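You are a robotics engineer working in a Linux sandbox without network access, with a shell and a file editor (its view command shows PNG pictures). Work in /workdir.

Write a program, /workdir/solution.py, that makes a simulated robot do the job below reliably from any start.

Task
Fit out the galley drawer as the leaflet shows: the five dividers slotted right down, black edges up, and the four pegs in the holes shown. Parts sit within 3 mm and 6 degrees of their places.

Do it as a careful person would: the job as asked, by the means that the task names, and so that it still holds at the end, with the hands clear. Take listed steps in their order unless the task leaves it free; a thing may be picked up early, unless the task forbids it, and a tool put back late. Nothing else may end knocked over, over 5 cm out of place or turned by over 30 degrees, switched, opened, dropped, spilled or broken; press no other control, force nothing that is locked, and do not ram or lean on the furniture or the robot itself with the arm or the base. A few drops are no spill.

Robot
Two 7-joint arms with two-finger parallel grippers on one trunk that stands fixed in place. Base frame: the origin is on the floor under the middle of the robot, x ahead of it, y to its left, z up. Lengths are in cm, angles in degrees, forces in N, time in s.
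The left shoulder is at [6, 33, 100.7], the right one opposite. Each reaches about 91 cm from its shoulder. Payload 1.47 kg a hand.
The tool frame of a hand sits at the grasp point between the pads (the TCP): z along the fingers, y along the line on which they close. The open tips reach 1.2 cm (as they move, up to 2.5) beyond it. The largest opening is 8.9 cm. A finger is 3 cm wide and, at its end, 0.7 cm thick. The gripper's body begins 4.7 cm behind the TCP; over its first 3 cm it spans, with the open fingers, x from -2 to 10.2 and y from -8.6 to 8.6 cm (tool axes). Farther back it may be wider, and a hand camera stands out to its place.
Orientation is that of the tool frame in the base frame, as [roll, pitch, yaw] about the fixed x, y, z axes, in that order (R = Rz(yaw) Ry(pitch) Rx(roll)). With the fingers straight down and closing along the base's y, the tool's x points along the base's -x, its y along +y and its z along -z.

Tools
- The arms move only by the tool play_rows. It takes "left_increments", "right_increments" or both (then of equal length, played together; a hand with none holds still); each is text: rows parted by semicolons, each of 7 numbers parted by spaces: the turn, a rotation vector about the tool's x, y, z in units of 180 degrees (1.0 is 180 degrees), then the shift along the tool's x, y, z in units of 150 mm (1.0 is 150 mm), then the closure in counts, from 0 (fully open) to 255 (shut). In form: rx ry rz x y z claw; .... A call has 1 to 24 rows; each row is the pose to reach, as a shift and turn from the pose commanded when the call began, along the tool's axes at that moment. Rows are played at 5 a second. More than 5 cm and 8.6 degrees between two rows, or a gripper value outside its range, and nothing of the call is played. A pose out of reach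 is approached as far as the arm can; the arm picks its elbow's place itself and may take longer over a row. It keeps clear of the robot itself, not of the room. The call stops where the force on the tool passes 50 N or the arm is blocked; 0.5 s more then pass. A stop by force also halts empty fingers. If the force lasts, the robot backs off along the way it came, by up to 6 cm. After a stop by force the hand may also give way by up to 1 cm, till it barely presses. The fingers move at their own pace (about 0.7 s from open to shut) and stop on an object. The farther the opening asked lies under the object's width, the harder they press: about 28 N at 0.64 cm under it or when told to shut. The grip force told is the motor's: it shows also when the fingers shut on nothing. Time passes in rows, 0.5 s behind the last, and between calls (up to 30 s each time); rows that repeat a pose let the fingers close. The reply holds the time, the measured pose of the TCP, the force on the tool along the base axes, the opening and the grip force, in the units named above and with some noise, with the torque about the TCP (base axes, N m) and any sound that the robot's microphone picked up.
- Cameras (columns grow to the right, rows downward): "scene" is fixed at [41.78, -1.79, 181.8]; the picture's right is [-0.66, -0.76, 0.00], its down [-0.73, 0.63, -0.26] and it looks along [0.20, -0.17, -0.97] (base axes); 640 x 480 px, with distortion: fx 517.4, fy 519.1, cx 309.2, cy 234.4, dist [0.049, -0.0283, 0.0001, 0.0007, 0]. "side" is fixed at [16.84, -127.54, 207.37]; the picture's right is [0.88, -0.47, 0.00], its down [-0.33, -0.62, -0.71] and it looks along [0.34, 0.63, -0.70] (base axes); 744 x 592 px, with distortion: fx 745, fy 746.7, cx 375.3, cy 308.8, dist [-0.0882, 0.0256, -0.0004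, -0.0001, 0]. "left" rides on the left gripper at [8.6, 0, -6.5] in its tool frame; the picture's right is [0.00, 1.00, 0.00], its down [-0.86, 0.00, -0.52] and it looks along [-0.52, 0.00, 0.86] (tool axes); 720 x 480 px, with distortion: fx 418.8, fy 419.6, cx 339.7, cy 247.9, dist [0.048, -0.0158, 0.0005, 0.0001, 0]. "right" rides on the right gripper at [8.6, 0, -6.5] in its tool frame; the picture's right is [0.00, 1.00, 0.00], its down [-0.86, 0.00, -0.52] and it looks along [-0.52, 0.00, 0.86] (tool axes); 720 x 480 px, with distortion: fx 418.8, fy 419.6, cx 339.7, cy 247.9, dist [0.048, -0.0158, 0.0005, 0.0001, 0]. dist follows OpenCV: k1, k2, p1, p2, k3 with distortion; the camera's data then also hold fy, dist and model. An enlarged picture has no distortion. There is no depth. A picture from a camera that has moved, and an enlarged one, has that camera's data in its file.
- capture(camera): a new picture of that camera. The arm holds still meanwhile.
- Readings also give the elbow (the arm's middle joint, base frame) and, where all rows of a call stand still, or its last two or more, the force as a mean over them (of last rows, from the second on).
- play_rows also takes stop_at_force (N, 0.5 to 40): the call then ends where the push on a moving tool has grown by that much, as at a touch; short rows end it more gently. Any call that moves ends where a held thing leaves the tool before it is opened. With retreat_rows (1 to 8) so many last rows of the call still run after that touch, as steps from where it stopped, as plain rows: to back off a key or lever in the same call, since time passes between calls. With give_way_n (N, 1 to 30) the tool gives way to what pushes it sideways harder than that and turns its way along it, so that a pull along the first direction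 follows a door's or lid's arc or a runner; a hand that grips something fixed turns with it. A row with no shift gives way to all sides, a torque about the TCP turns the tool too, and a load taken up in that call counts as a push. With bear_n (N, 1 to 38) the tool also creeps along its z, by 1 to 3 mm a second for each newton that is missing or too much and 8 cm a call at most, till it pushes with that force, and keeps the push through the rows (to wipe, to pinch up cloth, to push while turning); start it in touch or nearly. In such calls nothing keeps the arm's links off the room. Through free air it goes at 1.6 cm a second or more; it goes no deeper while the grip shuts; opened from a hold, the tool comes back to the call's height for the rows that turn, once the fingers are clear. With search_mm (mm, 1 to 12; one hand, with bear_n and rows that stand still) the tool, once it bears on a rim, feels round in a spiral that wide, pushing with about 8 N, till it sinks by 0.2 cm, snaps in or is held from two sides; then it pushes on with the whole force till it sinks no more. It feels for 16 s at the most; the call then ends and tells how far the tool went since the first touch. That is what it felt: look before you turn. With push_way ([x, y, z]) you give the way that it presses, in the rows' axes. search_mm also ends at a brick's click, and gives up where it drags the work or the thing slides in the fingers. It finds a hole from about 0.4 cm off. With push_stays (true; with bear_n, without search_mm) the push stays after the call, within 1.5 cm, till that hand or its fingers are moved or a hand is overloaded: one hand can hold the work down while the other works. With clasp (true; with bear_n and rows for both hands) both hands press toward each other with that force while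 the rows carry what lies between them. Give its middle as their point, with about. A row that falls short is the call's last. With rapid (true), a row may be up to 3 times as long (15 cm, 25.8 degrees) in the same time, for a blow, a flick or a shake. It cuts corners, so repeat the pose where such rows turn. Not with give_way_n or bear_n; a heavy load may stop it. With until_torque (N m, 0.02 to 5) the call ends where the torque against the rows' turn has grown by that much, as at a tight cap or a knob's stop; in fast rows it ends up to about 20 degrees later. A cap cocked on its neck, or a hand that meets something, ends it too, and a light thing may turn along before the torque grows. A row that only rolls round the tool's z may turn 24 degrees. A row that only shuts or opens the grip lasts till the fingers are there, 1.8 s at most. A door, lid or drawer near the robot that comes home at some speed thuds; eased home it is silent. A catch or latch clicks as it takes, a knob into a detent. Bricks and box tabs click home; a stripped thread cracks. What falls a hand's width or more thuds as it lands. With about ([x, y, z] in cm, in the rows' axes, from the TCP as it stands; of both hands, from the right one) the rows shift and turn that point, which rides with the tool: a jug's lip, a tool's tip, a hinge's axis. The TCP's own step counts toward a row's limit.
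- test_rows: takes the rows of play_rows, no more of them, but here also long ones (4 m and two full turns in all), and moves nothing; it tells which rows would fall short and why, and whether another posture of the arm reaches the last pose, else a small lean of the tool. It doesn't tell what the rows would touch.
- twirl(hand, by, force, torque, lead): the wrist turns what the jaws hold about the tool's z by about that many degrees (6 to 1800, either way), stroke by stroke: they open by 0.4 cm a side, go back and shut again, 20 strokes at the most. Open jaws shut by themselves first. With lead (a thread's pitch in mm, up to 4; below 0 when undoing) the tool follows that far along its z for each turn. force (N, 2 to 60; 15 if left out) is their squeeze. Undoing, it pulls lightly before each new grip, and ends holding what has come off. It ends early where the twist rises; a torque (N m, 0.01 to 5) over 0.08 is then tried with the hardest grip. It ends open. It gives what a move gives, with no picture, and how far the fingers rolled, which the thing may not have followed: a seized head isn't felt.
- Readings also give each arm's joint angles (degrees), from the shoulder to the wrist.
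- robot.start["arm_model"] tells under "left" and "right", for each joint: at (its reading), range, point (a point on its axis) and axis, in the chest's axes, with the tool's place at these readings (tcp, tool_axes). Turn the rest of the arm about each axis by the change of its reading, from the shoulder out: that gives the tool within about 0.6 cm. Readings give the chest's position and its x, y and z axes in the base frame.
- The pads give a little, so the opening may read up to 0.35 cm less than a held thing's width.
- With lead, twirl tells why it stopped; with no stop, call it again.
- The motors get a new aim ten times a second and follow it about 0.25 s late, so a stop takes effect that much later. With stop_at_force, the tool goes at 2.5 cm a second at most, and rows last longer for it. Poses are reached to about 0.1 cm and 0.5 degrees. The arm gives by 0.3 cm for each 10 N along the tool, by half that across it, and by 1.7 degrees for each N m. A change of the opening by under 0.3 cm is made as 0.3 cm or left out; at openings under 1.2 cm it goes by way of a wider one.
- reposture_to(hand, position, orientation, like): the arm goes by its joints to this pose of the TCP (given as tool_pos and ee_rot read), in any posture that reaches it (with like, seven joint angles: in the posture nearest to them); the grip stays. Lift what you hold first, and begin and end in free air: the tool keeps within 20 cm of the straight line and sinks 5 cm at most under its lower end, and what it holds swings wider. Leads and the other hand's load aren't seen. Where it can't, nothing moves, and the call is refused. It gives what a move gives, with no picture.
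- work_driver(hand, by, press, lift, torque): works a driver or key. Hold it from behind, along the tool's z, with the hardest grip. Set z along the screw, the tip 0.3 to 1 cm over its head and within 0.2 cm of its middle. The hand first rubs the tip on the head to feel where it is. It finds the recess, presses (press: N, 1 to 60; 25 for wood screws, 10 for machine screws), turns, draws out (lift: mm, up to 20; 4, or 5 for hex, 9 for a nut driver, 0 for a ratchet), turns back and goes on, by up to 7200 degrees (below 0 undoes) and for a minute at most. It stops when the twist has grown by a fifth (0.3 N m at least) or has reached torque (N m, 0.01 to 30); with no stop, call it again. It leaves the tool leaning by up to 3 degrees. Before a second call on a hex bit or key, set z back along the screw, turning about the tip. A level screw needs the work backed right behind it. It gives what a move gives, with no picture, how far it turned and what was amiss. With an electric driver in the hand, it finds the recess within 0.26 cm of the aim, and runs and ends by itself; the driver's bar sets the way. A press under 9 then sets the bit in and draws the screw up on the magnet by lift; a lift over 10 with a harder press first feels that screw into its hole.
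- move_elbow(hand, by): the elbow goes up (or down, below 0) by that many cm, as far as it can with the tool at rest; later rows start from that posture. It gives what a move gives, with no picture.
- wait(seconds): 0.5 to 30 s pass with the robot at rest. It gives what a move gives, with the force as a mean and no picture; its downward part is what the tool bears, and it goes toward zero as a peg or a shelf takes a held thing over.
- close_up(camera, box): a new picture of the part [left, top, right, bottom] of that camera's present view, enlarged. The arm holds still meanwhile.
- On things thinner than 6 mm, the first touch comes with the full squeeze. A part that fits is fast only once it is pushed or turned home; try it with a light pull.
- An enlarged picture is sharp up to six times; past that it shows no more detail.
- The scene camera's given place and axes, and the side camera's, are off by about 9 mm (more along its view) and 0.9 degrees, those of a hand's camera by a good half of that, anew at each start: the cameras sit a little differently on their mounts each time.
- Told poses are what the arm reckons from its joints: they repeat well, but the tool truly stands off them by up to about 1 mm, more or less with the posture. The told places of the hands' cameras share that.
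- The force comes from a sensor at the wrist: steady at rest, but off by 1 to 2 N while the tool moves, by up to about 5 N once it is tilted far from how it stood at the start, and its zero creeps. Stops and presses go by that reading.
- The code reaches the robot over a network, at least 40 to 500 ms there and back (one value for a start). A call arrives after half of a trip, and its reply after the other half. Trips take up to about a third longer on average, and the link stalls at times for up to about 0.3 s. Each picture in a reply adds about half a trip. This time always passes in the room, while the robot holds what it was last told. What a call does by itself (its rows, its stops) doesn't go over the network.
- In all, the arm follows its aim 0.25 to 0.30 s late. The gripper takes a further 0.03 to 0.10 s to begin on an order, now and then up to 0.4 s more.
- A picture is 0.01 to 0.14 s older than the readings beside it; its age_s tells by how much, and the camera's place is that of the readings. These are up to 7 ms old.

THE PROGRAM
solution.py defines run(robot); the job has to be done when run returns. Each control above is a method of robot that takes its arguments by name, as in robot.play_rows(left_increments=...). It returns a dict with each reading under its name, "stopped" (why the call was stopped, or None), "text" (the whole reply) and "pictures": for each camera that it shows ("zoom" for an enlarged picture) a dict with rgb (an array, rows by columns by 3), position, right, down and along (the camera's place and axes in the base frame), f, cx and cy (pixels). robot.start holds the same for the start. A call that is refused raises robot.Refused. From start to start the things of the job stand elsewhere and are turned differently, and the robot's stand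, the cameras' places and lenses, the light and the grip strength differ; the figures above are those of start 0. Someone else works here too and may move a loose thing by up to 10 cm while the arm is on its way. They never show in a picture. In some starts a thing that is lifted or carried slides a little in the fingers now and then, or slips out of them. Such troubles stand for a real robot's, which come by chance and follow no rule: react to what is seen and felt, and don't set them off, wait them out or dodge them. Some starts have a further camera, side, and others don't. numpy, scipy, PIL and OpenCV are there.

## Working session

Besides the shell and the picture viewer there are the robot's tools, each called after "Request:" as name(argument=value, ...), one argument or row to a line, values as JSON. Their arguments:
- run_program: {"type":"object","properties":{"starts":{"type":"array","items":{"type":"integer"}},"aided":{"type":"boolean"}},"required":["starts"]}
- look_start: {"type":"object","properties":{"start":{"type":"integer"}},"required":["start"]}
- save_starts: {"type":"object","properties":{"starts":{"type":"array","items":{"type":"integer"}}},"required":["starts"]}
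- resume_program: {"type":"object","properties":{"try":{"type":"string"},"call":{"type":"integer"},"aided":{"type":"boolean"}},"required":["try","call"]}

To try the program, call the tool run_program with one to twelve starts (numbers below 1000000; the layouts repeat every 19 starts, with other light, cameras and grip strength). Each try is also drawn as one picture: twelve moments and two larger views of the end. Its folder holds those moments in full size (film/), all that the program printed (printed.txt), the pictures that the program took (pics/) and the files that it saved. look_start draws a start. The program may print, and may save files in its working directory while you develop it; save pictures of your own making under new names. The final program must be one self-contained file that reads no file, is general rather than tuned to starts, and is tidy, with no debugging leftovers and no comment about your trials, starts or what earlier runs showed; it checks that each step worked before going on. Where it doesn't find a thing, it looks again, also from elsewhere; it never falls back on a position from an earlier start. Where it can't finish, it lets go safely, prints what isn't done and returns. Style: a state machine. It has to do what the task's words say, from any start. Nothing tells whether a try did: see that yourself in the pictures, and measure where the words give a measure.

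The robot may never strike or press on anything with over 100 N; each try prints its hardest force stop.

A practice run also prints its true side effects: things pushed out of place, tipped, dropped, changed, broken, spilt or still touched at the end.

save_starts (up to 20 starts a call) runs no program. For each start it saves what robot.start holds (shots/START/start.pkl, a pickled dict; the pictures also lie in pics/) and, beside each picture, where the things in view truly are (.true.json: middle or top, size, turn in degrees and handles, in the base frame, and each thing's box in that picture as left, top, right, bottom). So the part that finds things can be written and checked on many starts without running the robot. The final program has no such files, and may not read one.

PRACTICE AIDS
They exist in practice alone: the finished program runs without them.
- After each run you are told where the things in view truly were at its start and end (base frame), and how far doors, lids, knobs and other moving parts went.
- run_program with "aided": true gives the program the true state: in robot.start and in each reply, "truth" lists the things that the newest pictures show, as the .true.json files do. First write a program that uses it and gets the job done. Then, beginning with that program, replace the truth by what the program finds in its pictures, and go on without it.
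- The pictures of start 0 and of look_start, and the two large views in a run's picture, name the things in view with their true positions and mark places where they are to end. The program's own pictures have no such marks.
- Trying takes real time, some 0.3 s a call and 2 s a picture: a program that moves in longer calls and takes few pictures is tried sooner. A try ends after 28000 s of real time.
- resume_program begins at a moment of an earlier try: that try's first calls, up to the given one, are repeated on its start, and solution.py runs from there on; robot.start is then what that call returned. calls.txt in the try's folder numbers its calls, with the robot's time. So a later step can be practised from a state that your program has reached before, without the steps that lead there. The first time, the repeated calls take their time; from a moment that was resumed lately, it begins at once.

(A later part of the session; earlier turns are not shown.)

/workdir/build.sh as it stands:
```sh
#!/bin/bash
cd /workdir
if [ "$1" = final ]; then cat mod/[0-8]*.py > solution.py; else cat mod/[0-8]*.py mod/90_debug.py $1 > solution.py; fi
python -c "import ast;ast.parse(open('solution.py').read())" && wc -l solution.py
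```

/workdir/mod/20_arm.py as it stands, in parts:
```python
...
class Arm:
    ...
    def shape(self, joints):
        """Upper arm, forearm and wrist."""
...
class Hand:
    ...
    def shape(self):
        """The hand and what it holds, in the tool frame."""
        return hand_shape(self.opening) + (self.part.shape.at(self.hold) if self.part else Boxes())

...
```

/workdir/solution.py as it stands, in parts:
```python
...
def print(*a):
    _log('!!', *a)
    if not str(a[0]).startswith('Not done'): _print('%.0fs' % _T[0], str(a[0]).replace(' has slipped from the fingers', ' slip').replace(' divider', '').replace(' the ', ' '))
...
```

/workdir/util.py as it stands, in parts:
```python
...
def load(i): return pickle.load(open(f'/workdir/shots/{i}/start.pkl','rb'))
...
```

```bash
cd /workdir; cat tmp/rd.out; awk 'length>100{print FILENAME": "FNR}' mod/[0-8]*.py; cp -r mod mod_bak8; ./build.sh final; cp solution.py tmp/final_036.py; python -m pyflakes solution.py 2>&1 | head; sed -n 1,56p solution.py; grep -n "#" solution.py | grep -v -- "# ---" | cut -c1-150; grep -n "open(\|print(\|pickle\|import " solution.py
```

```text
31 5 comb drawer [71.7 0.8 81.] t90 ax[0.5 -0.9 0.] | rL5c12 H ok JUMP57 m7 31s
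34 5 comb table [71.9 -10.3 76.1] t88 ax[1. -0.1 0.] | *comlUc14 H ok DRAG[-0.1 -1.4] rL5c11 H ok m17 46s
62 10 comb table [72.4 -21.1 76.1] t39 ax[1. 0. 0.] | *comrUc3 ok DRAG[12. 0.6] rS2tc24 H H ok m19 9s
2 0 cros table [72. 8.7 76.5] t16 ax[1. -0. -0.] | DRAG[0. 3.] lS2c6 ok m6 8s
50 8 cros table [75.1 31.3 77.9] t41 ax[1. 0. -0.] | DRAG[9. 0.1] lUc7 ok m6 14s
99 16 cros table [74.5 12.2 76.1] t38 ax[1. 0.1 0.] | *crolUc2 ok DRAG[3. 0.2] lS3c12 ok m10 12s
30 5 peg drawer [68.5 -2.3 77.8] t58 ax[-0.6 0.6 0.5] | *comlL1c3 SET_DOWN lL2tc7 ok *comlL1c3 ok rest[74.7 39.2 78.3] t0 m12 753s
double 6 single 67 of 114
2690 solution.py
python3.13: No module named pyflakes
"""Fit out the galley drawer: three cross dividers, two comb dividers, then four pegs.

Things are found by scanning pictures for their patterns, and measured by fitting their edges.
The drawer serves to calibrate the cameras. A planner chooses hands and grasps, with a handover
where no single grasp serves both ends. The job itself is the state machine in class Job.

Lengths are in cm, angles in degrees, forces in N. Poses are 4 x 4 matrices in the base frame.
"""
from collections import namedtuple
from contextlib import suppress
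from functools import cache
from itertools import chain, islice, permutations, product

import cv2
import numpy as np
from scipy.ndimage import gaussian_filter1d, map_coordinates
from scipy.spatial import ConvexHull
from scipy.spatial.transform import Rotation

HANDS = ("left", "right")
OTHER = {"left": "right", "right": "left"}
SIDE = {"left": 1, "right": -1}
X, Y, Z = np.eye(3)
inverse = np.linalg.inv
length = np.linalg.norm


class Setback(Exception):
    """A step did not work; the state machine looks again, closely around `spot`, and tries anew."""

    weight = 1

    def __init__(self, message, spot=None):
        super().__init__(message)
        self.spot = spot


class DeadEnd(Setback):
    """No plan was found; another look seldom changes that."""

    weight = 5


class Refusal(Setback):
    """The robot has turned a call down, and nothing has moved."""


class Slip(Setback):
    """A part has left the fingers near `spot`."""

    def __init__(self, part, spot):
        super().__init__(f"the {part.name} has slipped from the fingers", spot)
        self.part = part


# ------------------------------------------------------------------------------------ geometry
232:    TIGHTEST_BEND = 171   # of the elbow, short of where the arm folds onto itself
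452:# Edge samples in a thing's frame. `rise` points to the side on which `channel` is higher.
454:# A way to rest on the table: the pose over a spot of it, the tolerances of that pose, and the
455:# marks (x, y, z, cue, weight) by which a scan knows it, tried at these turns about the vertical.
497:    EXCESS = 0.12   # how far its boxes may stand out beyond it
681:        # From the side of the foot, the wood hides all of a black strip but its near rim.
743:    # Groups of stances in which it may come to rest in or on the drawer.
748:    # Rims of the turned profile: radius, height, slope of the surface normal above and below.
1233:        # Measured, then turned end for end and measured again, for as long as that helps.
1343:LIFT = 7.2          # height from which parts go in, and to which they are lifted
1344:PICK_PLAY = 1.4     # how much wider than a part the fingers are when they come for it
1345:TIGHT_PLAY = 0.7    # the same, where there is little room
1346:SEAT_PLAY = 1.0     # and when they let go of it in the drawer
1374:# A hand's grasp of a part at some place: the part's pose there, the posture and the fingers' play.
1376:# A part is taken by an access and brought to its goal: a seat, a pose to which it is slid, or none.
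1501:        # The fingers must not run off a peg that rolls under them.
1631:        self.tried, self.dragged = [], []   # grasps and shifts tried since a part was last lifted
1868:        # A peg that rolls goes half as far as the fingers.
1923:                    # Sliding friction has a line of action; a grip on it need bear no torque.
2408:            # The fingertips come forward as they shut, so a wide thing is first only felt for.
9:from collections import namedtuple
10:from contextlib import suppress
11:from functools import cache
12:from itertools import chain, islice, permutations, product
14:import cv2
15:import numpy as np
16:from scipy.ndimage import gaussian_filter1d, map_coordinates
17:from scipy.spatial import ConvexHull
18:from scipy.spatial.transform import Rotation
2074:                print(f"{state.__name__}: {setback}")
2682:            print(f"Not done: {seat}")
2684:            print("Not done: the pegs, as the leaflet has not been read")
2686:            print("Not done: putting the drawer back")
```

Request:
run_program(
  starts=[129,131,132,133,134,135,136,137,138,139,140,141],
)

```text
start 129: the program ran to its end; ended at 1040 s after 616 calls; force stops 0; side effects: none; picture: runs/036_start129/film.png
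truly, at the start (base frame, cm): galley drawer middle [70.1, 1.6, 77.9], turned -91.0 degrees; cross divider middle [73.4, 37.4, 76.9], turned -8.0 degrees; cross divider middle [72.7, 32.4, 76.9], turned -8.0 degrees; cross divider middle [72.0, 27.5, 76.9], turned -8.0 degrees; comb divider middle [66.0, -22.3, 76.9], turned 3.0 degrees; comb divider middle [66.3, -27.3, 76.9], turned 3.0 degrees; bowl peg middle [66.2, -42.4, 77.5], turned 142.0 degrees; bowl peg middle [78.9, -39.9, 77.5], turned 150.0 degrees; bowl peg middle [69.6, -33.5, 78.3], turned -87.0 degrees; bowl peg middle [83.1, -23.3, 77.5], turned -13.0 degrees; parts board middle [66.3, -27.8, 74.9], turned -87.0 degrees
truly, at the end (base frame, cm): galley drawer middle [67.5, 1.3, 77.9], turned -92.0 degrees; cross divider middle [68.7, 3.2, 78.1], turned -2.0 degrees; cross divider middle [68.4, -2.7, 78.1], turned -2.0 degrees; cross divider middle [68.2, -8.8, 78.1], turned -2.0 degrees; comb divider middle [64.7, -5.0, 78.1], turned -92.0 degrees; comb divider middle [71.9, -5.2, 78.1], turned -92.0 degrees; bowl peg middle [73.1, 14.6, 78.1], turned -115.0 degrees; bowl peg middle [65.0, 14.9, 78.1], turned -123.0 degrees; bowl peg middle [72.8, 7.6, 78.1], turned -14.0 degrees; bowl peg middle [64.8, 7.9, 78.1], turned 76.0 degrees; parts board middle [66.3, -27.8, 74.9], turned -87.0 degrees
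carry: the cross divider has slipped from the fingers

start 131: the program ran to its end; ended at 1219 s after 629 calls; force stops 0; side effects: none; picture: runs/036_start131/film.png
truly, at the start (base frame, cm): galley drawer middle [68.9, 6.7, 77.9], turned -90.0 degrees; cross divider middle [69.3, 44.7, 76.9], turned -11.0 degrees; cross divider middle [68.4, 39.8, 76.9], turned -11.0 degrees; cross divider middle [67.4, 34.9, 76.9], turned -11.0 degrees; comb divider middle [76.9, -16.6, 76.9], turned -5.0 degrees; comb divider middle [76.4, -21.6, 76.9], turned -5.0 degrees; bowl peg middle [70.2, -36.5, 77.5], turned -97.0 degrees; bowl peg middle [56.9, -30.8, 77.5], turned -23.0 degrees; bowl peg middle [75.2, -30.7, 78.2], turned 53.0 degrees; bowl peg middle [79.5, -36.0, 77.5], turned -23.0 degrees
truly, at the end (base frame, cm): galley drawer middle [67.4, 6.4, 77.9], turned -91.0 degrees; cross divider middle [68.6, 8.3, 78.1], turned -1.0 degrees; cross divider middle [68.4, 2.3, 78.1], turned -1.0 degrees; cross divider middle [68.2, -3.7, 78.1], turned -1.0 degrees; comb divider middle [64.8, 0.1, 78.1], turned -92.0 degrees; comb divider middle [71.9, -0.1, 78.1], turned -91.0 degrees; bowl peg middle [72.6, 12.8, 78.1], turned -23.0 degrees; bowl peg middle [72.7, 19.8, 78.1], turned 66.0 degrees; bowl peg middle [64.6, 13.0, 78.1], turned 86.0 degrees; bowl peg middle [64.7, 19.9, 78.1], turned 64.0 degrees; parts board middle [68.4, 39.8, 74.9], turned -101.0 degrees
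pick: the peg is not where it was

start 132: the program ran to its end; ended at 814 s after 487 calls; force stops 0; side effects: none; picture: runs/036_start132/film.png
truly, at the start (base frame, cm): galley drawer middle [70.8, -5.0, 77.9], turned -89.0 degrees; cross divider middle [78.5, 30.9, 76.9], turned -12.0 degrees; cross divider middle [77.4, 26.0, 76.9], turned -12.0 degrees; cross divider middle [76.4, 21.1, 76.9], turned -12.0 degrees; comb divider middle [71.3, -27.9, 76.9], turned 1.0 degrees; comb divider middle [71.4, -32.9, 76.9], turned 1.0 degrees; bowl peg middle [56.9, -46.4, 77.5], turned -86.0 degrees; bowl peg middle [60.3, -51.8, 77.5], turned -12.0 degrees; bowl peg middle [64.9, -50.6, 77.5], turned -141.0 degrees; bowl peg middle [87.1, -47.3, 77.5], turned 11.0 degrees; parts board middle [71.4, -33.4, 74.9], turned -89.0 degrees
truly, at the end (base frame, cm): galley drawer middle [69.5, -5.3, 77.9], turned -90.0 degrees; cross divider middle [70.5, -3.2, 78.1], turned 0.0 degrees; cross divider middle [70.5, -15.3, 78.1], turned 0.0 degrees; cross divider middle [70.5, -9.2, 78.1], turned 0.0 degrees; comb divider middle [74.1, -11.7, 78.1], turned -90.0 degrees; comb divider middle [66.9, -11.6, 78.1], turned -90.0 degrees; bowl peg middle [74.5, 8.2, 78.1], turned 18.0 degrees; bowl peg middle [74.5, 1.3, 78.1], turned 63.0 degrees; bowl peg middle [66.5, 8.3, 78.1], turned -36.0 degrees; bowl peg middle [66.5, 1.2, 78.1], turned 116.0 degrees

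start 133: the program ran to its end; ended at 862 s after 469 calls; force stops 0; side effects: none; picture: runs/036_start133/film.png
truly, at the start (base frame, cm): galley drawer middle [70.3, -9.8, 77.9], turned -91.0 degrees; cross divider middle [74.7, 25.1, 76.9], turned 0.0 degrees; cross divider middle [74.6, 20.1, 76.9], turned 0.0 degrees; cross divider middle [74.6, 15.1, 76.9], turned 0.0 degrees; comb divider middle [72.0, -33.0, 76.9], turned 0.0 degrees; comb divider middle [72.0, -38.0, 76.9], turned 0.0 degrees; bowl peg middle [62.9, -52.7, 77.5], turned 5.0 degrees; bowl peg middle [73.6, -49.2, 77.5], turned -3.0 degrees; bowl peg middle [74.9, -54.4, 77.5], turned 72.0 degrees; bowl peg middle [89.7, -42.7, 77.5], turned 134.0 degrees
truly, at the end (base frame, cm): galley drawer middle [69.4, -5.6, 77.9], turned -100.0 degrees; cross divider middle [69.8, -9.7, 78.1], turned -10.0 degrees; cross divider middle [70.8, -3.8, 78.1], turned -10.0 degrees; cross divider middle [68.7, -15.6, 78.1], turned -10.0 degrees; comb divider middle [72.9, -12.7, 78.1], turned -100.0 degrees; comb divider middle [65.8, -11.4, 78.1], turned -100.0 degrees; bowl peg middle [76.8, 6.8, 78.1], turned 98.0 degrees; bowl peg middle [75.5, 0.0, 78.1], turned 93.0 degrees; bowl peg middle [68.9, 8.2, 78.1], turned 163.0 degrees; bowl peg middle [67.7, 1.3, 78.1], turned -146.0 degrees

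start 134: the program ran to its end; ended at 1045 s after 517 calls; force stops 0; side effects: none; picture: runs/036_start134/film.png
truly, at the start (base frame, cm): galley drawer middle [71.5, 12.1, 77.9], turned -90.0 degrees; cross divider middle [73.5, 47.4, 76.9], turned -12.0 degrees; cross divider middle [72.5, 42.6, 76.9], turned -12.0 degrees; cross divider middle [71.4, 37.7, 76.9], turned -12.0 degrees; comb divider middle [72.0, -13.0, 76.9], turned 0.0 degrees; comb divider middle [72.0, -18.0, 76.9], turned 0.0 degrees; bowl peg middle [56.3, -18.9, 77.5], turned -137.0 degrees; bowl peg middle [70.1, -33.2, 77.5], turned -102.0 degrees; bowl peg middle [66.0, -31.8, 77.5], turned -90.0 degrees; bowl peg middle [88.8, -24.5, 77.5], turned 8.0 degrees
truly, at the end (base frame, cm): galley drawer middle [70.2, 11.8, 77.9], turned -89.0 degrees; cross divider middle [71.2, 13.8, 78.1], turned 1.0 degrees; cross divider middle [71.3, 7.8, 78.1], turned 1.0 degrees; cross divider middle [71.4, 1.8, 78.1], turned 1.0 degrees; comb divider middle [74.9, 5.5, 78.1], turned -89.0 degrees; comb divider middle [67.7, 5.4, 78.1], turned -89.0 degrees; bowl peg middle [75.0, 25.4, 78.1], turned 179.0 degrees; bowl peg middle [67.0, 25.3, 78.1], turned -11.0 degrees; bowl peg middle [75.1, 18.4, 78.1], turned -29.0 degrees; bowl peg middle [67.1, 18.3, 78.1], turned 100.0 degrees

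start 135: the program ran to its end; ended at 971 s after 608 calls; force stops 0; side effects: none; picture: runs/036_start135/film.png
truly, at the start (base frame, cm): galley drawer middle [72.3, 9.8, 77.9], turned -87.0 degrees; cross divider middle [66.6, 47.6, 76.9], turned 5.0 degrees; cross divider middle [67.1, 42.6, 76.9], turned 5.0 degrees; cross divider middle [67.5, 37.7, 76.9], turned 5.0 degrees; comb divider middle [72.0, -13.0, 76.9], turned 0.0 degrees; comb divider middle [72.0, -18.0, 76.9], turned 0.0 degrees; bowl peg middle [60.6, -30.1, 77.5], turned -108.0 degrees; bowl peg middle [72.1, -33.0, 77.5], turned -38.0 degrees; bowl peg middle [75.0, -24.3, 78.3], turned -90.0 degrees; bowl peg middle [88.3, -25.1, 75.0], turned -92.0 degrees
truly, at the end (base frame, cm): galley drawer middle [71.1, 9.8, 77.9], turned -88.0 degrees; cross divider middle [72.1, 11.8, 78.1], turned 2.0 degrees; cross divider middle [72.4, 5.8, 78.1], turned 2.0 degrees; cross divider middle [72.6, -0.2, 78.1], turned 2.0 degrees; comb divider middle [76.1, 3.6, 78.1], turned -88.0 degrees; comb divider middle [68.9, 3.3, 78.1], turned -88.0 degrees; bowl peg middle [75.7, 23.4, 78.1], turned -151.0 degrees; bowl peg middle [75.9, 16.5, 78.1], turned 24.0 degrees; bowl peg middle [67.6, 23.2, 78.1], turned 2.0 degrees; bowl peg middle [67.9, 16.2, 78.1], turned -47.0 degrees; parts board middle [67.1, 42.6, 74.9], turned -85.0 degrees
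pick: the cross divider has slipped from the fingers

start 136: the program ran to its end; ended at 1106 s after 632 calls; force stops 0; side effects: none; picture: runs/036_start136/film.png
truly, at the start (base frame, cm): galley drawer middle [72.9, 5.8, 77.9], turned -93.0 degrees; cross divider middle [75.2, 42.6, 76.9], turned 13.0 degrees; cross divider middle [76.3, 37.7, 76.9], turned 13.0 degrees; cross divider middle [77.4, 32.8, 76.9], turned 13.0 degrees; comb divider middle [73.8, -17.4, 76.9], turned 2.0 degrees; comb divider middle [74.0, -22.4, 76.9], turned 2.0 degrees; bowl peg middle [60.6, -38.7, 77.5], turned 99.0 degrees; bowl peg middle [68.7, -34.6, 77.5], turned 67.0 degrees; bowl peg middle [76.1, -35.3, 77.5], turned -95.0 degrees; bowl peg middle [80.1, -40.6, 77.5], turned 25.0 degrees
truly, at the end (base frame, cm): galley drawer middle [71.5, 6.0, 77.9], turned -93.0 degrees; cross divider middle [72.1, -4.0, 78.1], turned -3.0 degrees; cross divider middle [72.4, 2.0, 78.1], turned -3.0 degrees; cross divider middle [72.7, 8.0, 78.1], turned -3.0 degrees; comb divider middle [68.7, -0.2, 78.1], turned -93.0 degrees; comb divider middle [75.9, -0.5, 78.1], turned -93.0 degrees; bowl peg middle [77.2, 19.3, 78.1], turned 174.0 degrees; bowl peg middle [76.9, 12.3, 78.1], turned 139.0 degrees; bowl peg middle [69.3, 19.7, 78.1], turned -8.0 degrees; bowl peg middle [68.9, 12.7, 78.1], turned 115.0 degrees
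carry: the cross divider has slipped from the fingers

start 137: the program ran to its end; ended at 889 s after 498 calls; force stops 0; side effects: none; picture: runs/036_start137/film.png
truly, at the start (base frame, cm): galley drawer middle [68.6, 6.2, 77.9], turned -84.0 degrees; cross divider middle [74.4, 40.7, 76.9], turned -3.0 degrees; cross divider middle [74.1, 35.7, 76.9], turned -3.0 degrees; cross divider middle [73.9, 30.7, 76.9], turned -3.0 degrees; comb divider middle [72.0, -18.0, 76.9], turned 0.0 degrees; comb divider middle [72.0, -23.0, 76.9], turned 0.0 degrees; bowl peg middle [69.4, -43.1, 77.5], turned 146.0 degrees; bowl peg middle [55.8, -24.0, 77.5], turned -137.0 degrees; bowl peg middle [88.9, -27.2, 77.5], turned 24.0 degrees; bowl peg middle [80.6, -39.8, 77.5], turned -65.0 degrees
truly, at the end (base frame, cm): galley drawer middle [67.3, 5.9, 77.9], turned -84.0 degrees; cross divider middle [68.2, 8.1, 78.1], turned 6.0 degrees; cross divider middle [69.5, -3.9, 78.1], turned 6.0 degrees; cross divider middle [68.8, 2.1, 78.1], turned 6.0 degrees; comb divider middle [65.5, -0.7, 78.1], turned -84.0 degrees; comb divider middle [72.6, 0.1, 78.1], turned -84.0 degrees; bowl peg middle [71.6, 13.0, 78.1], turned -118.0 degrees; bowl peg middle [70.8, 19.9, 78.1], turned -55.0 degrees; bowl peg middle [63.7, 12.1, 78.1], turned 120.0 degrees; bowl peg middle [62.9, 19.1, 78.1], turned 38.0 degrees

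start 138: the program ran to its end; ended at 820 s after 519 calls; force stops 0; side effects: none; picture: runs/036_start138/film.png
truly, at the start (base frame, cm): galley drawer middle [73.1, 10.7, 77.9], turned -84.0 degrees; cross divider middle [74.7, 44.2, 76.9], turned -1.0 degrees; cross divider middle [74.7, 39.2, 76.9], turned -1.0 degrees; cross divider middle [74.6, 34.2, 76.9], turned -1.0 degrees; comb divider middle [72.0, -13.0, 76.9], turned 0.0 degrees; comb divider middle [72.0, -18.0, 76.9], turned 0.0 degrees; bowl peg middle [56.5, -15.6, 77.5], turned 46.0 degrees; bowl peg middle [65.2, -30.9, 75.0], turned -179.0 degrees; bowl peg middle [69.9, -30.9, 77.5], turned -139.0 degrees; bowl peg middle [90.7, -24.6, 77.5], turned -167.0 degrees
truly, at the end (base frame, cm): galley drawer middle [71.7, 10.6, 77.9], turned -84.0 degrees; cross divider middle [72.6, 12.7, 78.1], turned 5.0 degrees; cross divider middle [73.2, 6.7, 78.1], turned 6.0 degrees; cross divider middle [73.7, 0.7, 78.1], turned 6.0 degrees; comb divider middle [77.0, 4.6, 78.1], turned -84.0 degrees; comb divider middle [69.9, 4.0, 78.1], turned -85.0 degrees; bowl peg middle [75.4, 24.5, 78.1], turned 7.0 degrees; bowl peg middle [68.2, 16.7, 78.1], turned -30.0 degrees; bowl peg middle [76.1, 17.6, 78.1], turned -73.0 degrees; bowl peg middle [67.5, 23.7, 78.1], turned -71.0 degrees

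start 139: the program ran to its end; ended at 813 s after 477 calls; force stops 0; side effects: none; picture: runs/036_start139/film.png
truly, at the start (base frame, cm): galley drawer middle [70.6, 10.3, 77.9], turned -84.0 degrees; cross divider middle [74.2, 48.1, 76.9], turned -15.0 degrees; cross divider middle [72.9, 43.3, 76.9], turned -15.0 degrees; cross divider middle [71.6, 38.4, 76.9], turned -15.0 degrees; comb divider middle [72.0, -13.0, 76.9], turned 0.0 degrees; comb divider middle [72.0, -18.0, 76.9], turned 0.0 degrees; bowl peg middle [56.2, -26.3, 77.5], turned 4.0 degrees; bowl peg middle [65.6, -33.6, 77.5], turned -154.0 degrees; bowl peg middle [86.3, -32.0, 77.5], turned -63.0 degrees; bowl peg middle [91.9, -17.9, 77.5], turned -143.0 degrees; parts board middle [72.0, -18.5, 74.9], turned -90.0 degrees
truly, at the end (base frame, cm): galley drawer middle [69.0, 10.3, 77.9], turned -86.0 degrees; cross divider middle [70.0, 12.3, 78.1], turned 4.0 degrees; cross divider middle [70.4, 6.3, 78.1], turned 4.0 degrees; cross divider middle [70.8, 0.4, 78.1], turned 4.0 degrees; comb divider middle [66.9, 3.7, 78.1], turned -86.0 degrees; comb divider middle [74.1, 4.2, 78.1], turned -86.0 degrees; bowl peg middle [73.1, 24.1, 78.1], turned 145.0 degrees; bowl peg middle [73.6, 17.1, 78.1], turned -71.0 degrees; bowl peg middle [65.2, 23.6, 78.1], turned 34.0 degrees; bowl peg middle [65.6, 16.6, 78.1], turned -49.0 degrees

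start 140: the program ran to its end; ended at 869 s after 470 calls; force stops 0; side effects: none; picture: runs/036_start140/film.png
truly, at the start (base frame, cm): galley drawer middle [67.9, 11.0, 77.9], turned -88.0 degrees; cross divider middle [75.9, 48.5, 76.9], turned -28.0 degrees; cross divider middle [73.6, 44.1, 76.9], turned -28.0 degrees; cross divider middle [71.2, 39.7, 76.9], turned -28.0 degrees; comb divider middle [72.0, -13.0, 76.9], turned 0.0 degrees; comb divider middle [72.0, -18.0, 76.9], turned 0.0 degrees; bowl peg middle [57.5, -25.0, 77.5], turned 13.0 degrees; bowl peg middle [66.9, -31.4, 77.5], turned -54.0 degrees; bowl peg middle [83.3, -34.8, 77.5], turned 134.0 degrees; bowl peg middle [79.3, -29.0, 77.5], turned 4.0 degrees; parts board middle [72.0, -18.5, 74.9], turned -90.0 degrees
truly, at the end (base frame, cm): galley drawer middle [66.3, 10.7, 77.9], turned -88.0 degrees; cross divider middle [67.3, 12.8, 78.1], turned 3.0 degrees; cross divider middle [67.5, 6.8, 78.1], turned 3.0 degrees; cross divider middle [67.8, 0.8, 78.1], turned 3.0 degrees; comb divider middle [64.1, 4.2, 78.1], turned -88.0 degrees; comb divider middle [71.2, 4.5, 78.1], turned -88.0 degrees; bowl peg middle [70.8, 24.4, 78.1], turned 90.0 degrees; bowl peg middle [71.1, 17.5, 78.1], turned 22.0 degrees; bowl peg middle [63.1, 17.1, 78.1], turned -133.0 degrees; bowl peg middle [62.8, 24.1, 78.1], turned 97.0 degrees

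start 141: the program ran to its end; ended at 772 s after 478 calls; force stops 0; side effects: none; picture: runs/036_start141/film.png
truly, at the start (base frame, cm): galley drawer middle [70.9, -0.4, 77.9], turned -87.0 degrees; cross divider middle [75.0, 38.4, 76.9], turned -3.0 degrees; cross divider middle [74.8, 33.4, 76.9], turned -3.0 degrees; cross divider middle [74.6, 28.5, 76.9], turned -3.0 degrees; comb divider middle [72.0, -23.0, 76.9], turned 0.0 degrees; comb divider middle [72.0, -28.0, 76.9], turned 0.0 degrees; bowl peg middle [56.3, -26.0, 77.5], turned -164.0 degrees; bowl peg middle [65.7, -40.3, 77.5], turned -49.0 degrees; bowl peg middle [75.1, -39.9, 77.5], turned 96.0 degrees; bowl peg middle [92.6, -31.4, 77.5], turned -63.0 degrees; parts board middle [72.0, -28.5, 74.9], turned -90.0 degrees
truly, at the end (base frame, cm): galley drawer middle [69.3, -0.5, 77.9], turned -88.0 degrees; cross divider middle [70.5, -4.5, 78.1], turned 2.0 degrees; cross divider middle [70.7, -10.5, 78.1], turned 2.0 degrees; cross divider middle [70.3, 1.5, 78.1], turned 2.0 degrees; comb divider middle [67.0, -7.0, 78.1], turned -88.0 degrees; comb divider middle [74.2, -6.7, 78.1], turned -88.0 degrees; bowl peg middle [73.8, 13.2, 78.1], turned -87.0 degrees; bowl peg middle [74.1, 6.2, 78.1], turned 13.0 degrees; bowl peg middle [65.8, 12.8, 78.1], turned -172.0 degrees; bowl peg middle [66.1, 5.8, 78.1], turned 30.0 degrees
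```

```bash
cd /workdir && cat > tmp/meas36.py <<'E'
import numpy as np
D={
129:((70.1,1.6),(67.5,1.3,-92),[(68.7,3.2,-2),(68.4,-2.7,-2),(68.2,-8.8,-2)],[(64.7,-5.0,-92),(71.9,-5.2,-92)],[(73.1,14.6),(65.0,14.9),(72.8,7.6),(64.8,7.9)]),
131:((68.9,6.7),(67.4,6.4,-91),[(68.6,8.3,-1),(68.4,2.3,-1),(68.2,-3.7,-1)],[(64.8,0.1,-92),(71.9,-0.1,-91)],[(72.6,12.8),(72.7,19.8),(64.6,13.0),(64.7,19.9)]),
132:((70.8,-5.0),(69.5,-5.3,-90),[(70.5,-3.2,0),(70.5,-15.3,0),(70.5,-9.2,0)],[(74.1,-11.7,-90),(66.9,-11.6,-90)],[(74.5,8.2),(74.5,1.3),(66.5,8.3),(66.5,1.2)]),
133:((70.3,-9.8),(69.4,-5.6,-100),[(69.8,-9.7,-10),(70.8,-3.8,-10),(68.7,-15.6,-10)],[(72.9,-12.7,-100),(65.8,-11.4,-100)],[(76.8,6.8),(75.5,0.0),(68.9,8.2),(67.7,1.3)]),
134:((71.5,12.1),(70.2,11.8,-89),[(71.2,13.8,1),(71.3,7.8,1),(71.4,1.8,1)],[(74.9,5.5,-89),(67.7,5.4,-89)],[(75.0,25.4),(67.0,25.3),(75.1,18.4),(67.1,18.3)]),
135:((72.3,9.8),(71.1,9.8,-88),[(72.1,11.8,2),(72.4,5.8,2),(72.6,-0.2,2)],[(76.1,3.6,-88),(68.9,3.3,-88)],[(75.7,23.4),(75.9,16.5),(67.6,23.2),(67.9,16.2)]),
136:((72.9,5.8),(71.5,6.0,-93),[(72.1,-4.0,-3),(72.4,2.0,-3),(72.7,8.0,-3)],[(68.7,-0.2,-93),(75.9,-0.5,-93)],[(77.2,19.3),(76.9,12.3),(69.3,19.7),(68.9,12.7)]),
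137:((68.6,6.2),(67.3,5.9,-84),[(68.2,8.1,6),(69.5,-3.9,6),(68.8,2.1,6)],[(65.5,-0.7,-84),(72.6,0.1,-84)],[(71.6,13.0),(70.8,19.9),(63.7,12.1),(62.9,19.1)]),
138:((73.1,10.7),(71.7,10.6,-84),[(72.6,12.7,5),(73.2,6.7,6),(73.7,0.7,6)],[(77.0,4.6,-84),(69.9,4.0,-85)],[(75.4,24.5),(68.2,16.7),(76.1,17.6),(67.5,23.7)]),
139:((70.6,10.3),(69.0,10.3,-86),[(70.0,12.3,4),(70.4,6.3,4),(70.8,0.4,4)],[(66.9,3.7,-86),(74.1,4.2,-86)],[(73.1,24.1),(73.6,17.1),(65.2,23.6),(65.6,16.6)]),
140:((67.9,11.0),(66.3,10.7,-88),[(67.3,12.8,3),(67.5,6.8,3),(67.8,0.8,3)],[(64.1,4.2,-88),(71.2,4.5,-88)],[(70.8,24.4),(71.1,17.5),(63.1,17.1),(62.8,24.1)]),
141:((70.9,-0.4),(69.3,-0.5,-88),[(70.5,-4.5,2),(70.7,-10.5,2),(70.3,1.5,2)],[(67.0,-7.0,-88),(74.2,-6.7,-88)],[(73.8,13.2),(74.1,6.2),(65.8,12.8),(66.1,5.8)]),
}
S=[[(x,0) for x in(-2,4,10)],[(6.38,y) for y in(-3.6,3.6)],[(x,y) for x in(-13.5,-6.5) for y in(-4,4)]]
for k,(s,d,*groups) in D.items():
    best=None
    for yaw in d[2]+np.linspace(-.5,.5,11):   # the turn is told to a whole degree
        a=np.radians(yaw); R=np.array([[np.cos(a),-np.sin(a)],[np.sin(a),np.cos(a)]]); o=np.array(d[:2])+1.05*R[:,1]
        e=[min(np.linalg.norm((np.array(p[:2])-o)@R-q) for p in g) for g,ss in zip(groups,S) for q in ss]
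        if best is None or max(e)<best: best=max(e)
    turn=max([abs((p[2]-d[2])%180-90) for p in groups[0]]+[abs((p[2]-d[2]+180)%360-180) for p in groups[1]])
    print(k,'worst miss %.1f mm, worst turn %d deg, drawer moved %.1f cm'%(10*best,turn,np.linalg.norm(np.subtract(s,d[:2]))))
E
python tmp/meas36.py; cmp solution.py runs/036_start133/solution.py && echo same
```

```text
129 worst miss 0.9 mm, worst turn 0 deg, drawer moved 2.6 cm
131 worst miss 1.3 mm, worst turn 1 deg, drawer moved 1.5 cm
132 worst miss 1.1 mm, worst turn 0 deg, drawer moved 1.3 cm
133 worst miss 0.8 mm, worst turn 0 deg, drawer moved 4.3 cm
134 worst miss 0.7 mm, worst turn 0 deg, drawer moved 1.3 cm
135 worst miss 1.1 mm, worst turn 0 deg, drawer moved 1.2 cm
136 worst miss 1.2 mm, worst turn 0 deg, drawer moved 1.4 cm
137 worst miss 1.2 mm, worst turn 0 deg, drawer moved 1.3 cm
138 worst miss 1.2 mm, worst turn 1 deg, drawer moved 1.4 cm
139 worst miss 1.1 mm, worst turn 0 deg, drawer moved 1.6 cm
140 worst miss 0.9 mm, worst turn 1 deg, drawer moved 1.6 cm
141 worst miss 0.8 mm, worst turn 0 deg, drawer moved 1.6 cm
same
```

View /workdir/runs/036_start133/film.png

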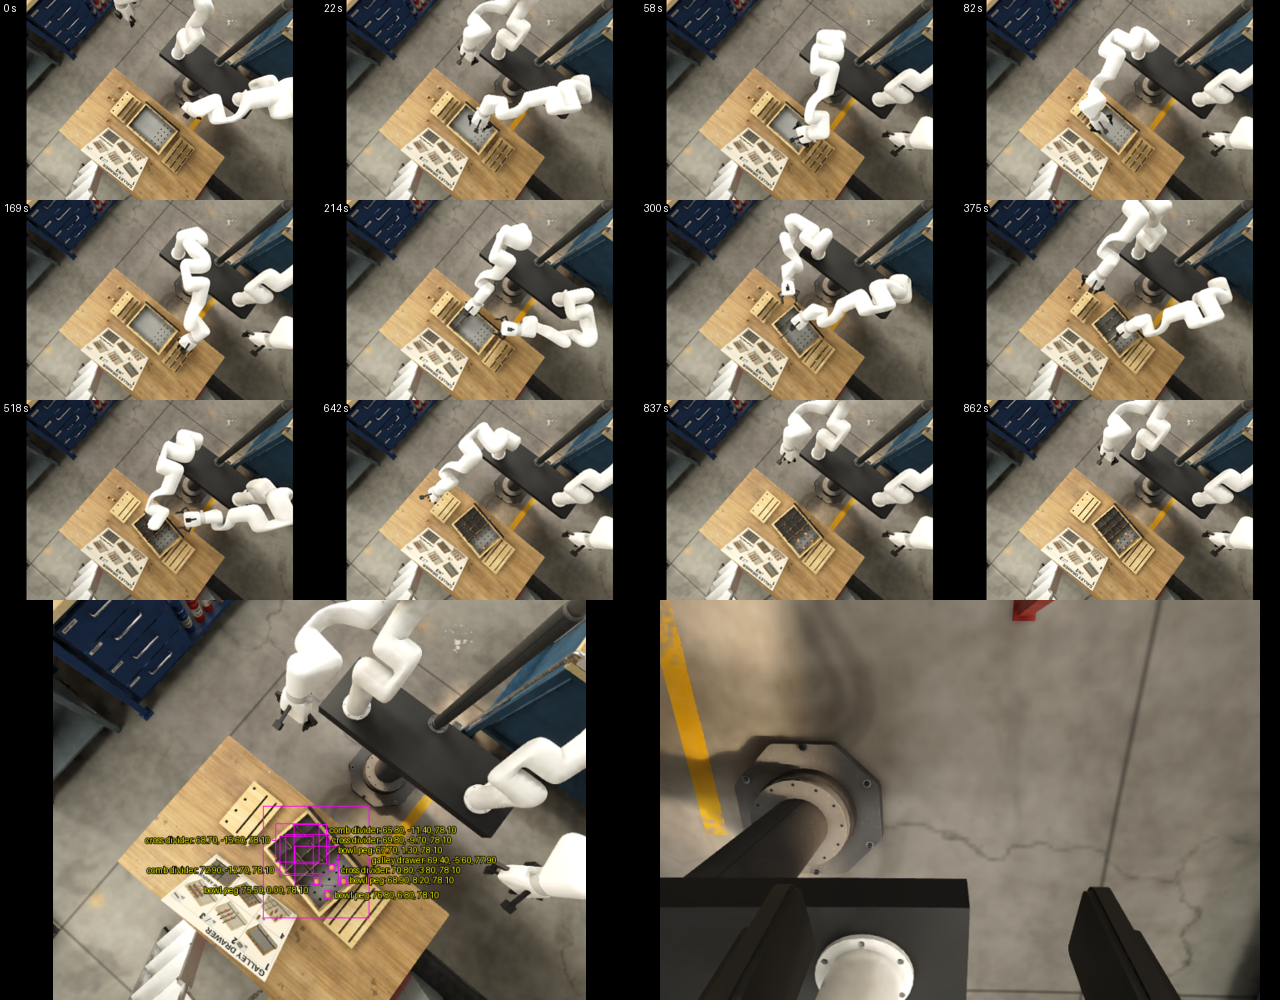

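```bash
cd /workdir && ls runs/036_start133/pics | tail -6; cat > tmp/ends.py <<'E'
import glob,cv2,numpy as np,os
ims=[]
for k in [129,131,132,133,134,135,136,137,138,139,140,141]:
    fs=sorted(f for f in glob.glob(f'/workdir/runs/036_start{k}/pics/*') if f.endswith(('.png','.jpg')) and ('zoom' in f))
    import json
    pick=None
    for f in fs[::-1][:3]:
        j=os.path.splitext(f)[0]+'.json'
        d=json.load(open(j)) if os.path.exists(j) else {}
        if d and abs(d['along'][2])>0.85: pick=f; break
    im=cv2.imread(pick or fs[-1]); s=min(400/im.shape[1],340/im.shape[0]); im=cv2.resize(im,None,fx=s,fy=s,interpolation=cv2.INTER_AREA)
    c=np.zeros((340,400,3),np.uint8); c[:im.shape[0],:im.shape[1]]=im; cv2.putText(c,str(k),(5,22),0,.8,(0,255,255),2); ims.append(c)
cv2.imwrite('/workdir/tmp/ends036.png',np.vstack([np.hstack(ims[i:i+4]) for i in(0,4,8)]))
E
python tmp/ends.py
```

```text
512_right.json
512_right.png
515_zoom.json
515_zoom.png
516_zoom.json
516_zoom.png
```

View /workdir/tmp/ends036.png

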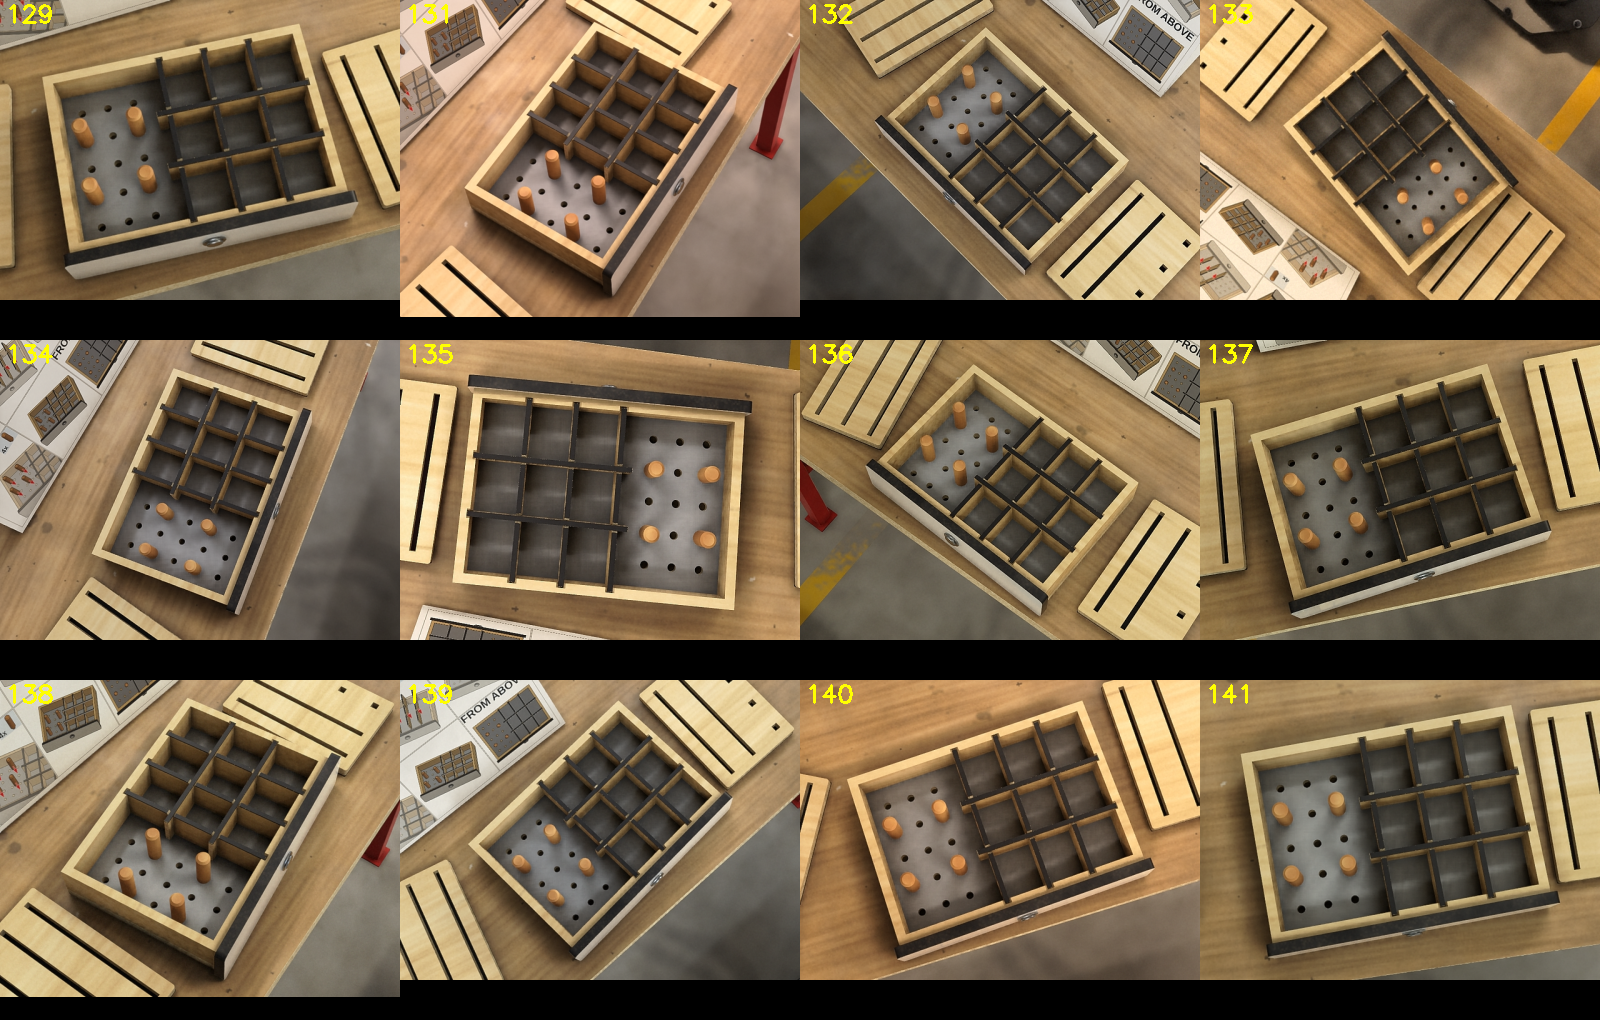

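```bash
cd /workdir && head -3 runs/036_start133/calls.txt | cut -c1-200; awk '{print}' runs/036_start133/calls.txt | cut -c1-110 | sed -n 95,160p; ls runs/036_start133/pics | grep png | sed -n 20,60p | tr '\n' ' '
```

```text
1 2.5 s reposture_to
2 4.8 s reposture_to
3 7.2 s reposture_to
95 208.9 s play_rows
96 212.7 s play_rows
97 214.0 s wait
98 214.3 s capture
99 214.7 s capture
100 215.1 s close_up
101 215.5 s close_up
102 218.7 s reposture_to
103 220.4 s reposture_to
104 221.7 s reposture_to
105 224.0 s reposture_to
106 226.1 s reposture_to
107 227.6 s reposture_to
108 229.4 s reposture_to
109 231.3 s reposture_to
110 236.3 s play_rows
111 239.0 s reposture_to
112 240.9 s reposture_to
113 242.2 s wait
114 242.4 s capture
115 242.9 s close_up
116 243.3 s close_up
117 244.7 s play_rows
118 249.3 s play_rows
119 250.8 s play_rows
120 254.6 s play_rows
121 257.2 s reposture_to
122 258.6 s reposture_to
123 260.2 s play_rows
124 262.7 s reposture_to
125 264.4 s reposture_to
126 267.3 s reposture_to
127 268.6 s wait
128 269.8 s wait
129 270.1 s capture
130 270.6 s capture
131 271.0 s close_up
132 271.4 s close_up
133 282.0 s reposture_to
134 283.7 s reposture_to
135 285.5 s reposture_to
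136 287.1 s reposture_to
137 289.3 s reposture_to
138 290.8 s reposture_to
139 292.0 s reposture_to
140 294.6 s reposture_to
141 296.3 s reposture_to
142 299.7 s reposture_to
143 300.9 s wait
144 302.2 s wait
145 302.5 s capture
146 302.9 s capture
147 303.3 s close_up
148 303.8 s close_up
149 306.7 s play_rows
150 308.0 s wait
151 308.2 s capture
152 308.7 s capture
153 309.1 s close_up
154 309.5 s close_up
155 311.7 s play_rows
156 317.3 s play_rows
157 321.9 s play_rows
158 323.1 s play_rows
159 327.0 s play_rows
160 328.2 s wait
068_zoom.png 070_scene.png 071_side.png 074_left.png 080_right.png 084_right.png 093_right.png 094_zoom.png 095_zoom.png 108_right.png 109_left.png 110_zoom.png 111_zoom.png 119_right.png 121_left.png 122_zoom.png 123_zoom.png 138_left.png 139_zoom.png 140_zoom.png 155_left.png 156_right.png 157_zoom.png 158_zoom.png 173_left.png 174_right.png 175_zoom.png 176_zoom.png 179_left.png 180_right.png 181_zoom.png 182_zoom.png 190_left.png 191_right.png 192_zoom.png 193_zoom.png 207_left.png 208_zoom.png 209_zoom.png 221_left.png 222_right.png 
```

```bash
cd /workdir && cat > tmp/s133.py <<'E'
import cv2,numpy as np,json
ims=[]
for n in ['094','095','110','111','122','123','139','140','157','158','175','176']:
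    f=f'/workdir/runs/036_start133/pics/{n}_zoom.png'; d=json.load(open(f[:-4]+'.json'))
    if abs(d['along'][2])<0.85: continue
    im=cv2.imread(f); s=min(500/im.shape[1],380/im.shape[0]); im=cv2.resize(im,None,fx=s,fy=s,interpolation=cv2.INTER_AREA)
    c=np.zeros((380,500,3),np.uint8); c[:im.shape[0],:im.shape[1]]=im; cv2.putText(c,n,(5,22),0,.8,(0,255,255),2); ims.append(c)
while len(ims)<6: ims.append(np.zeros_like(ims[0]))
cv2.imwrite('/workdir/tmp/s133.png',np.vstack([np.hstack(ims[i:i+3]) for i in(0,3)]))
E
python tmp/s133.py
```

```text
(no output)
```

View /workdir/tmp/s133.png

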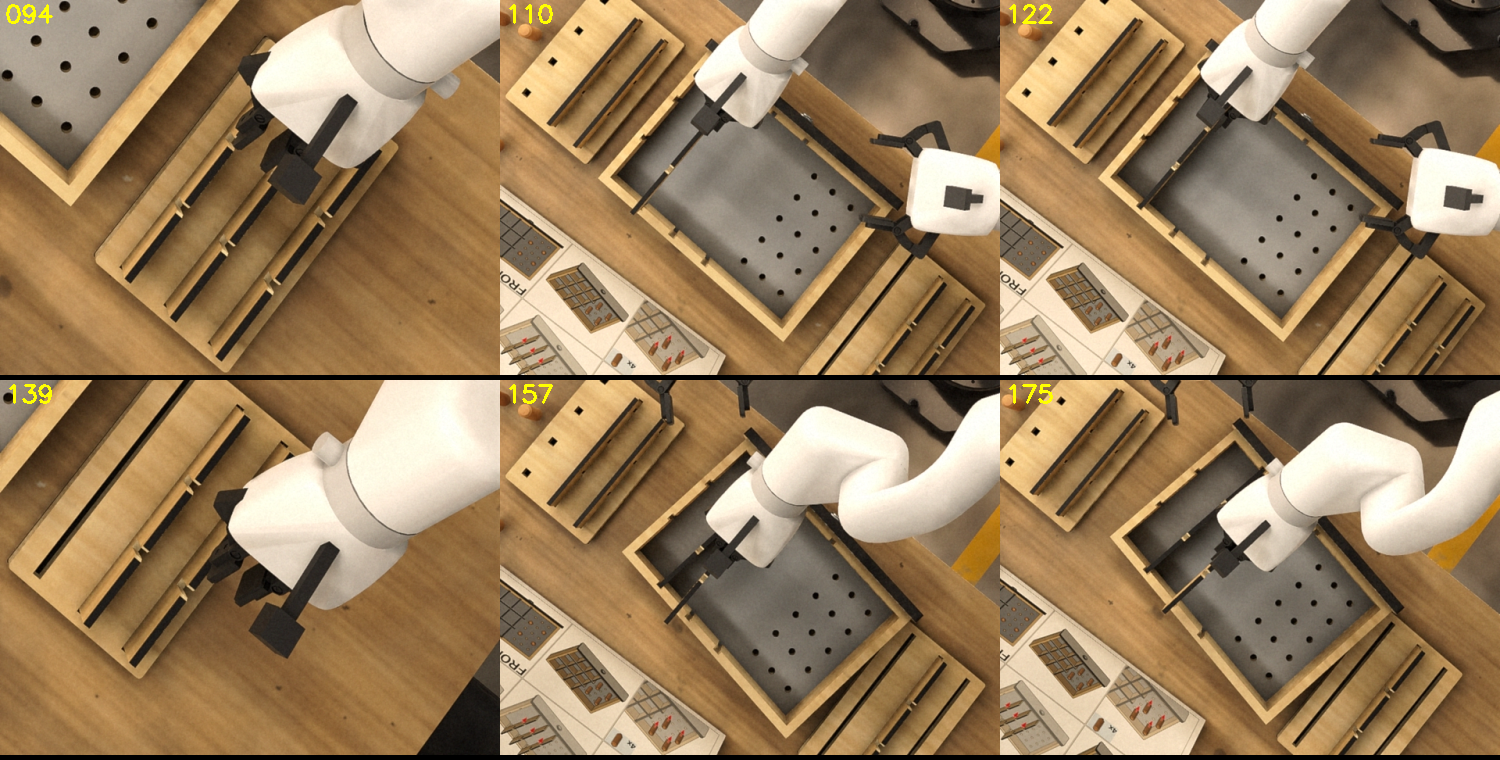

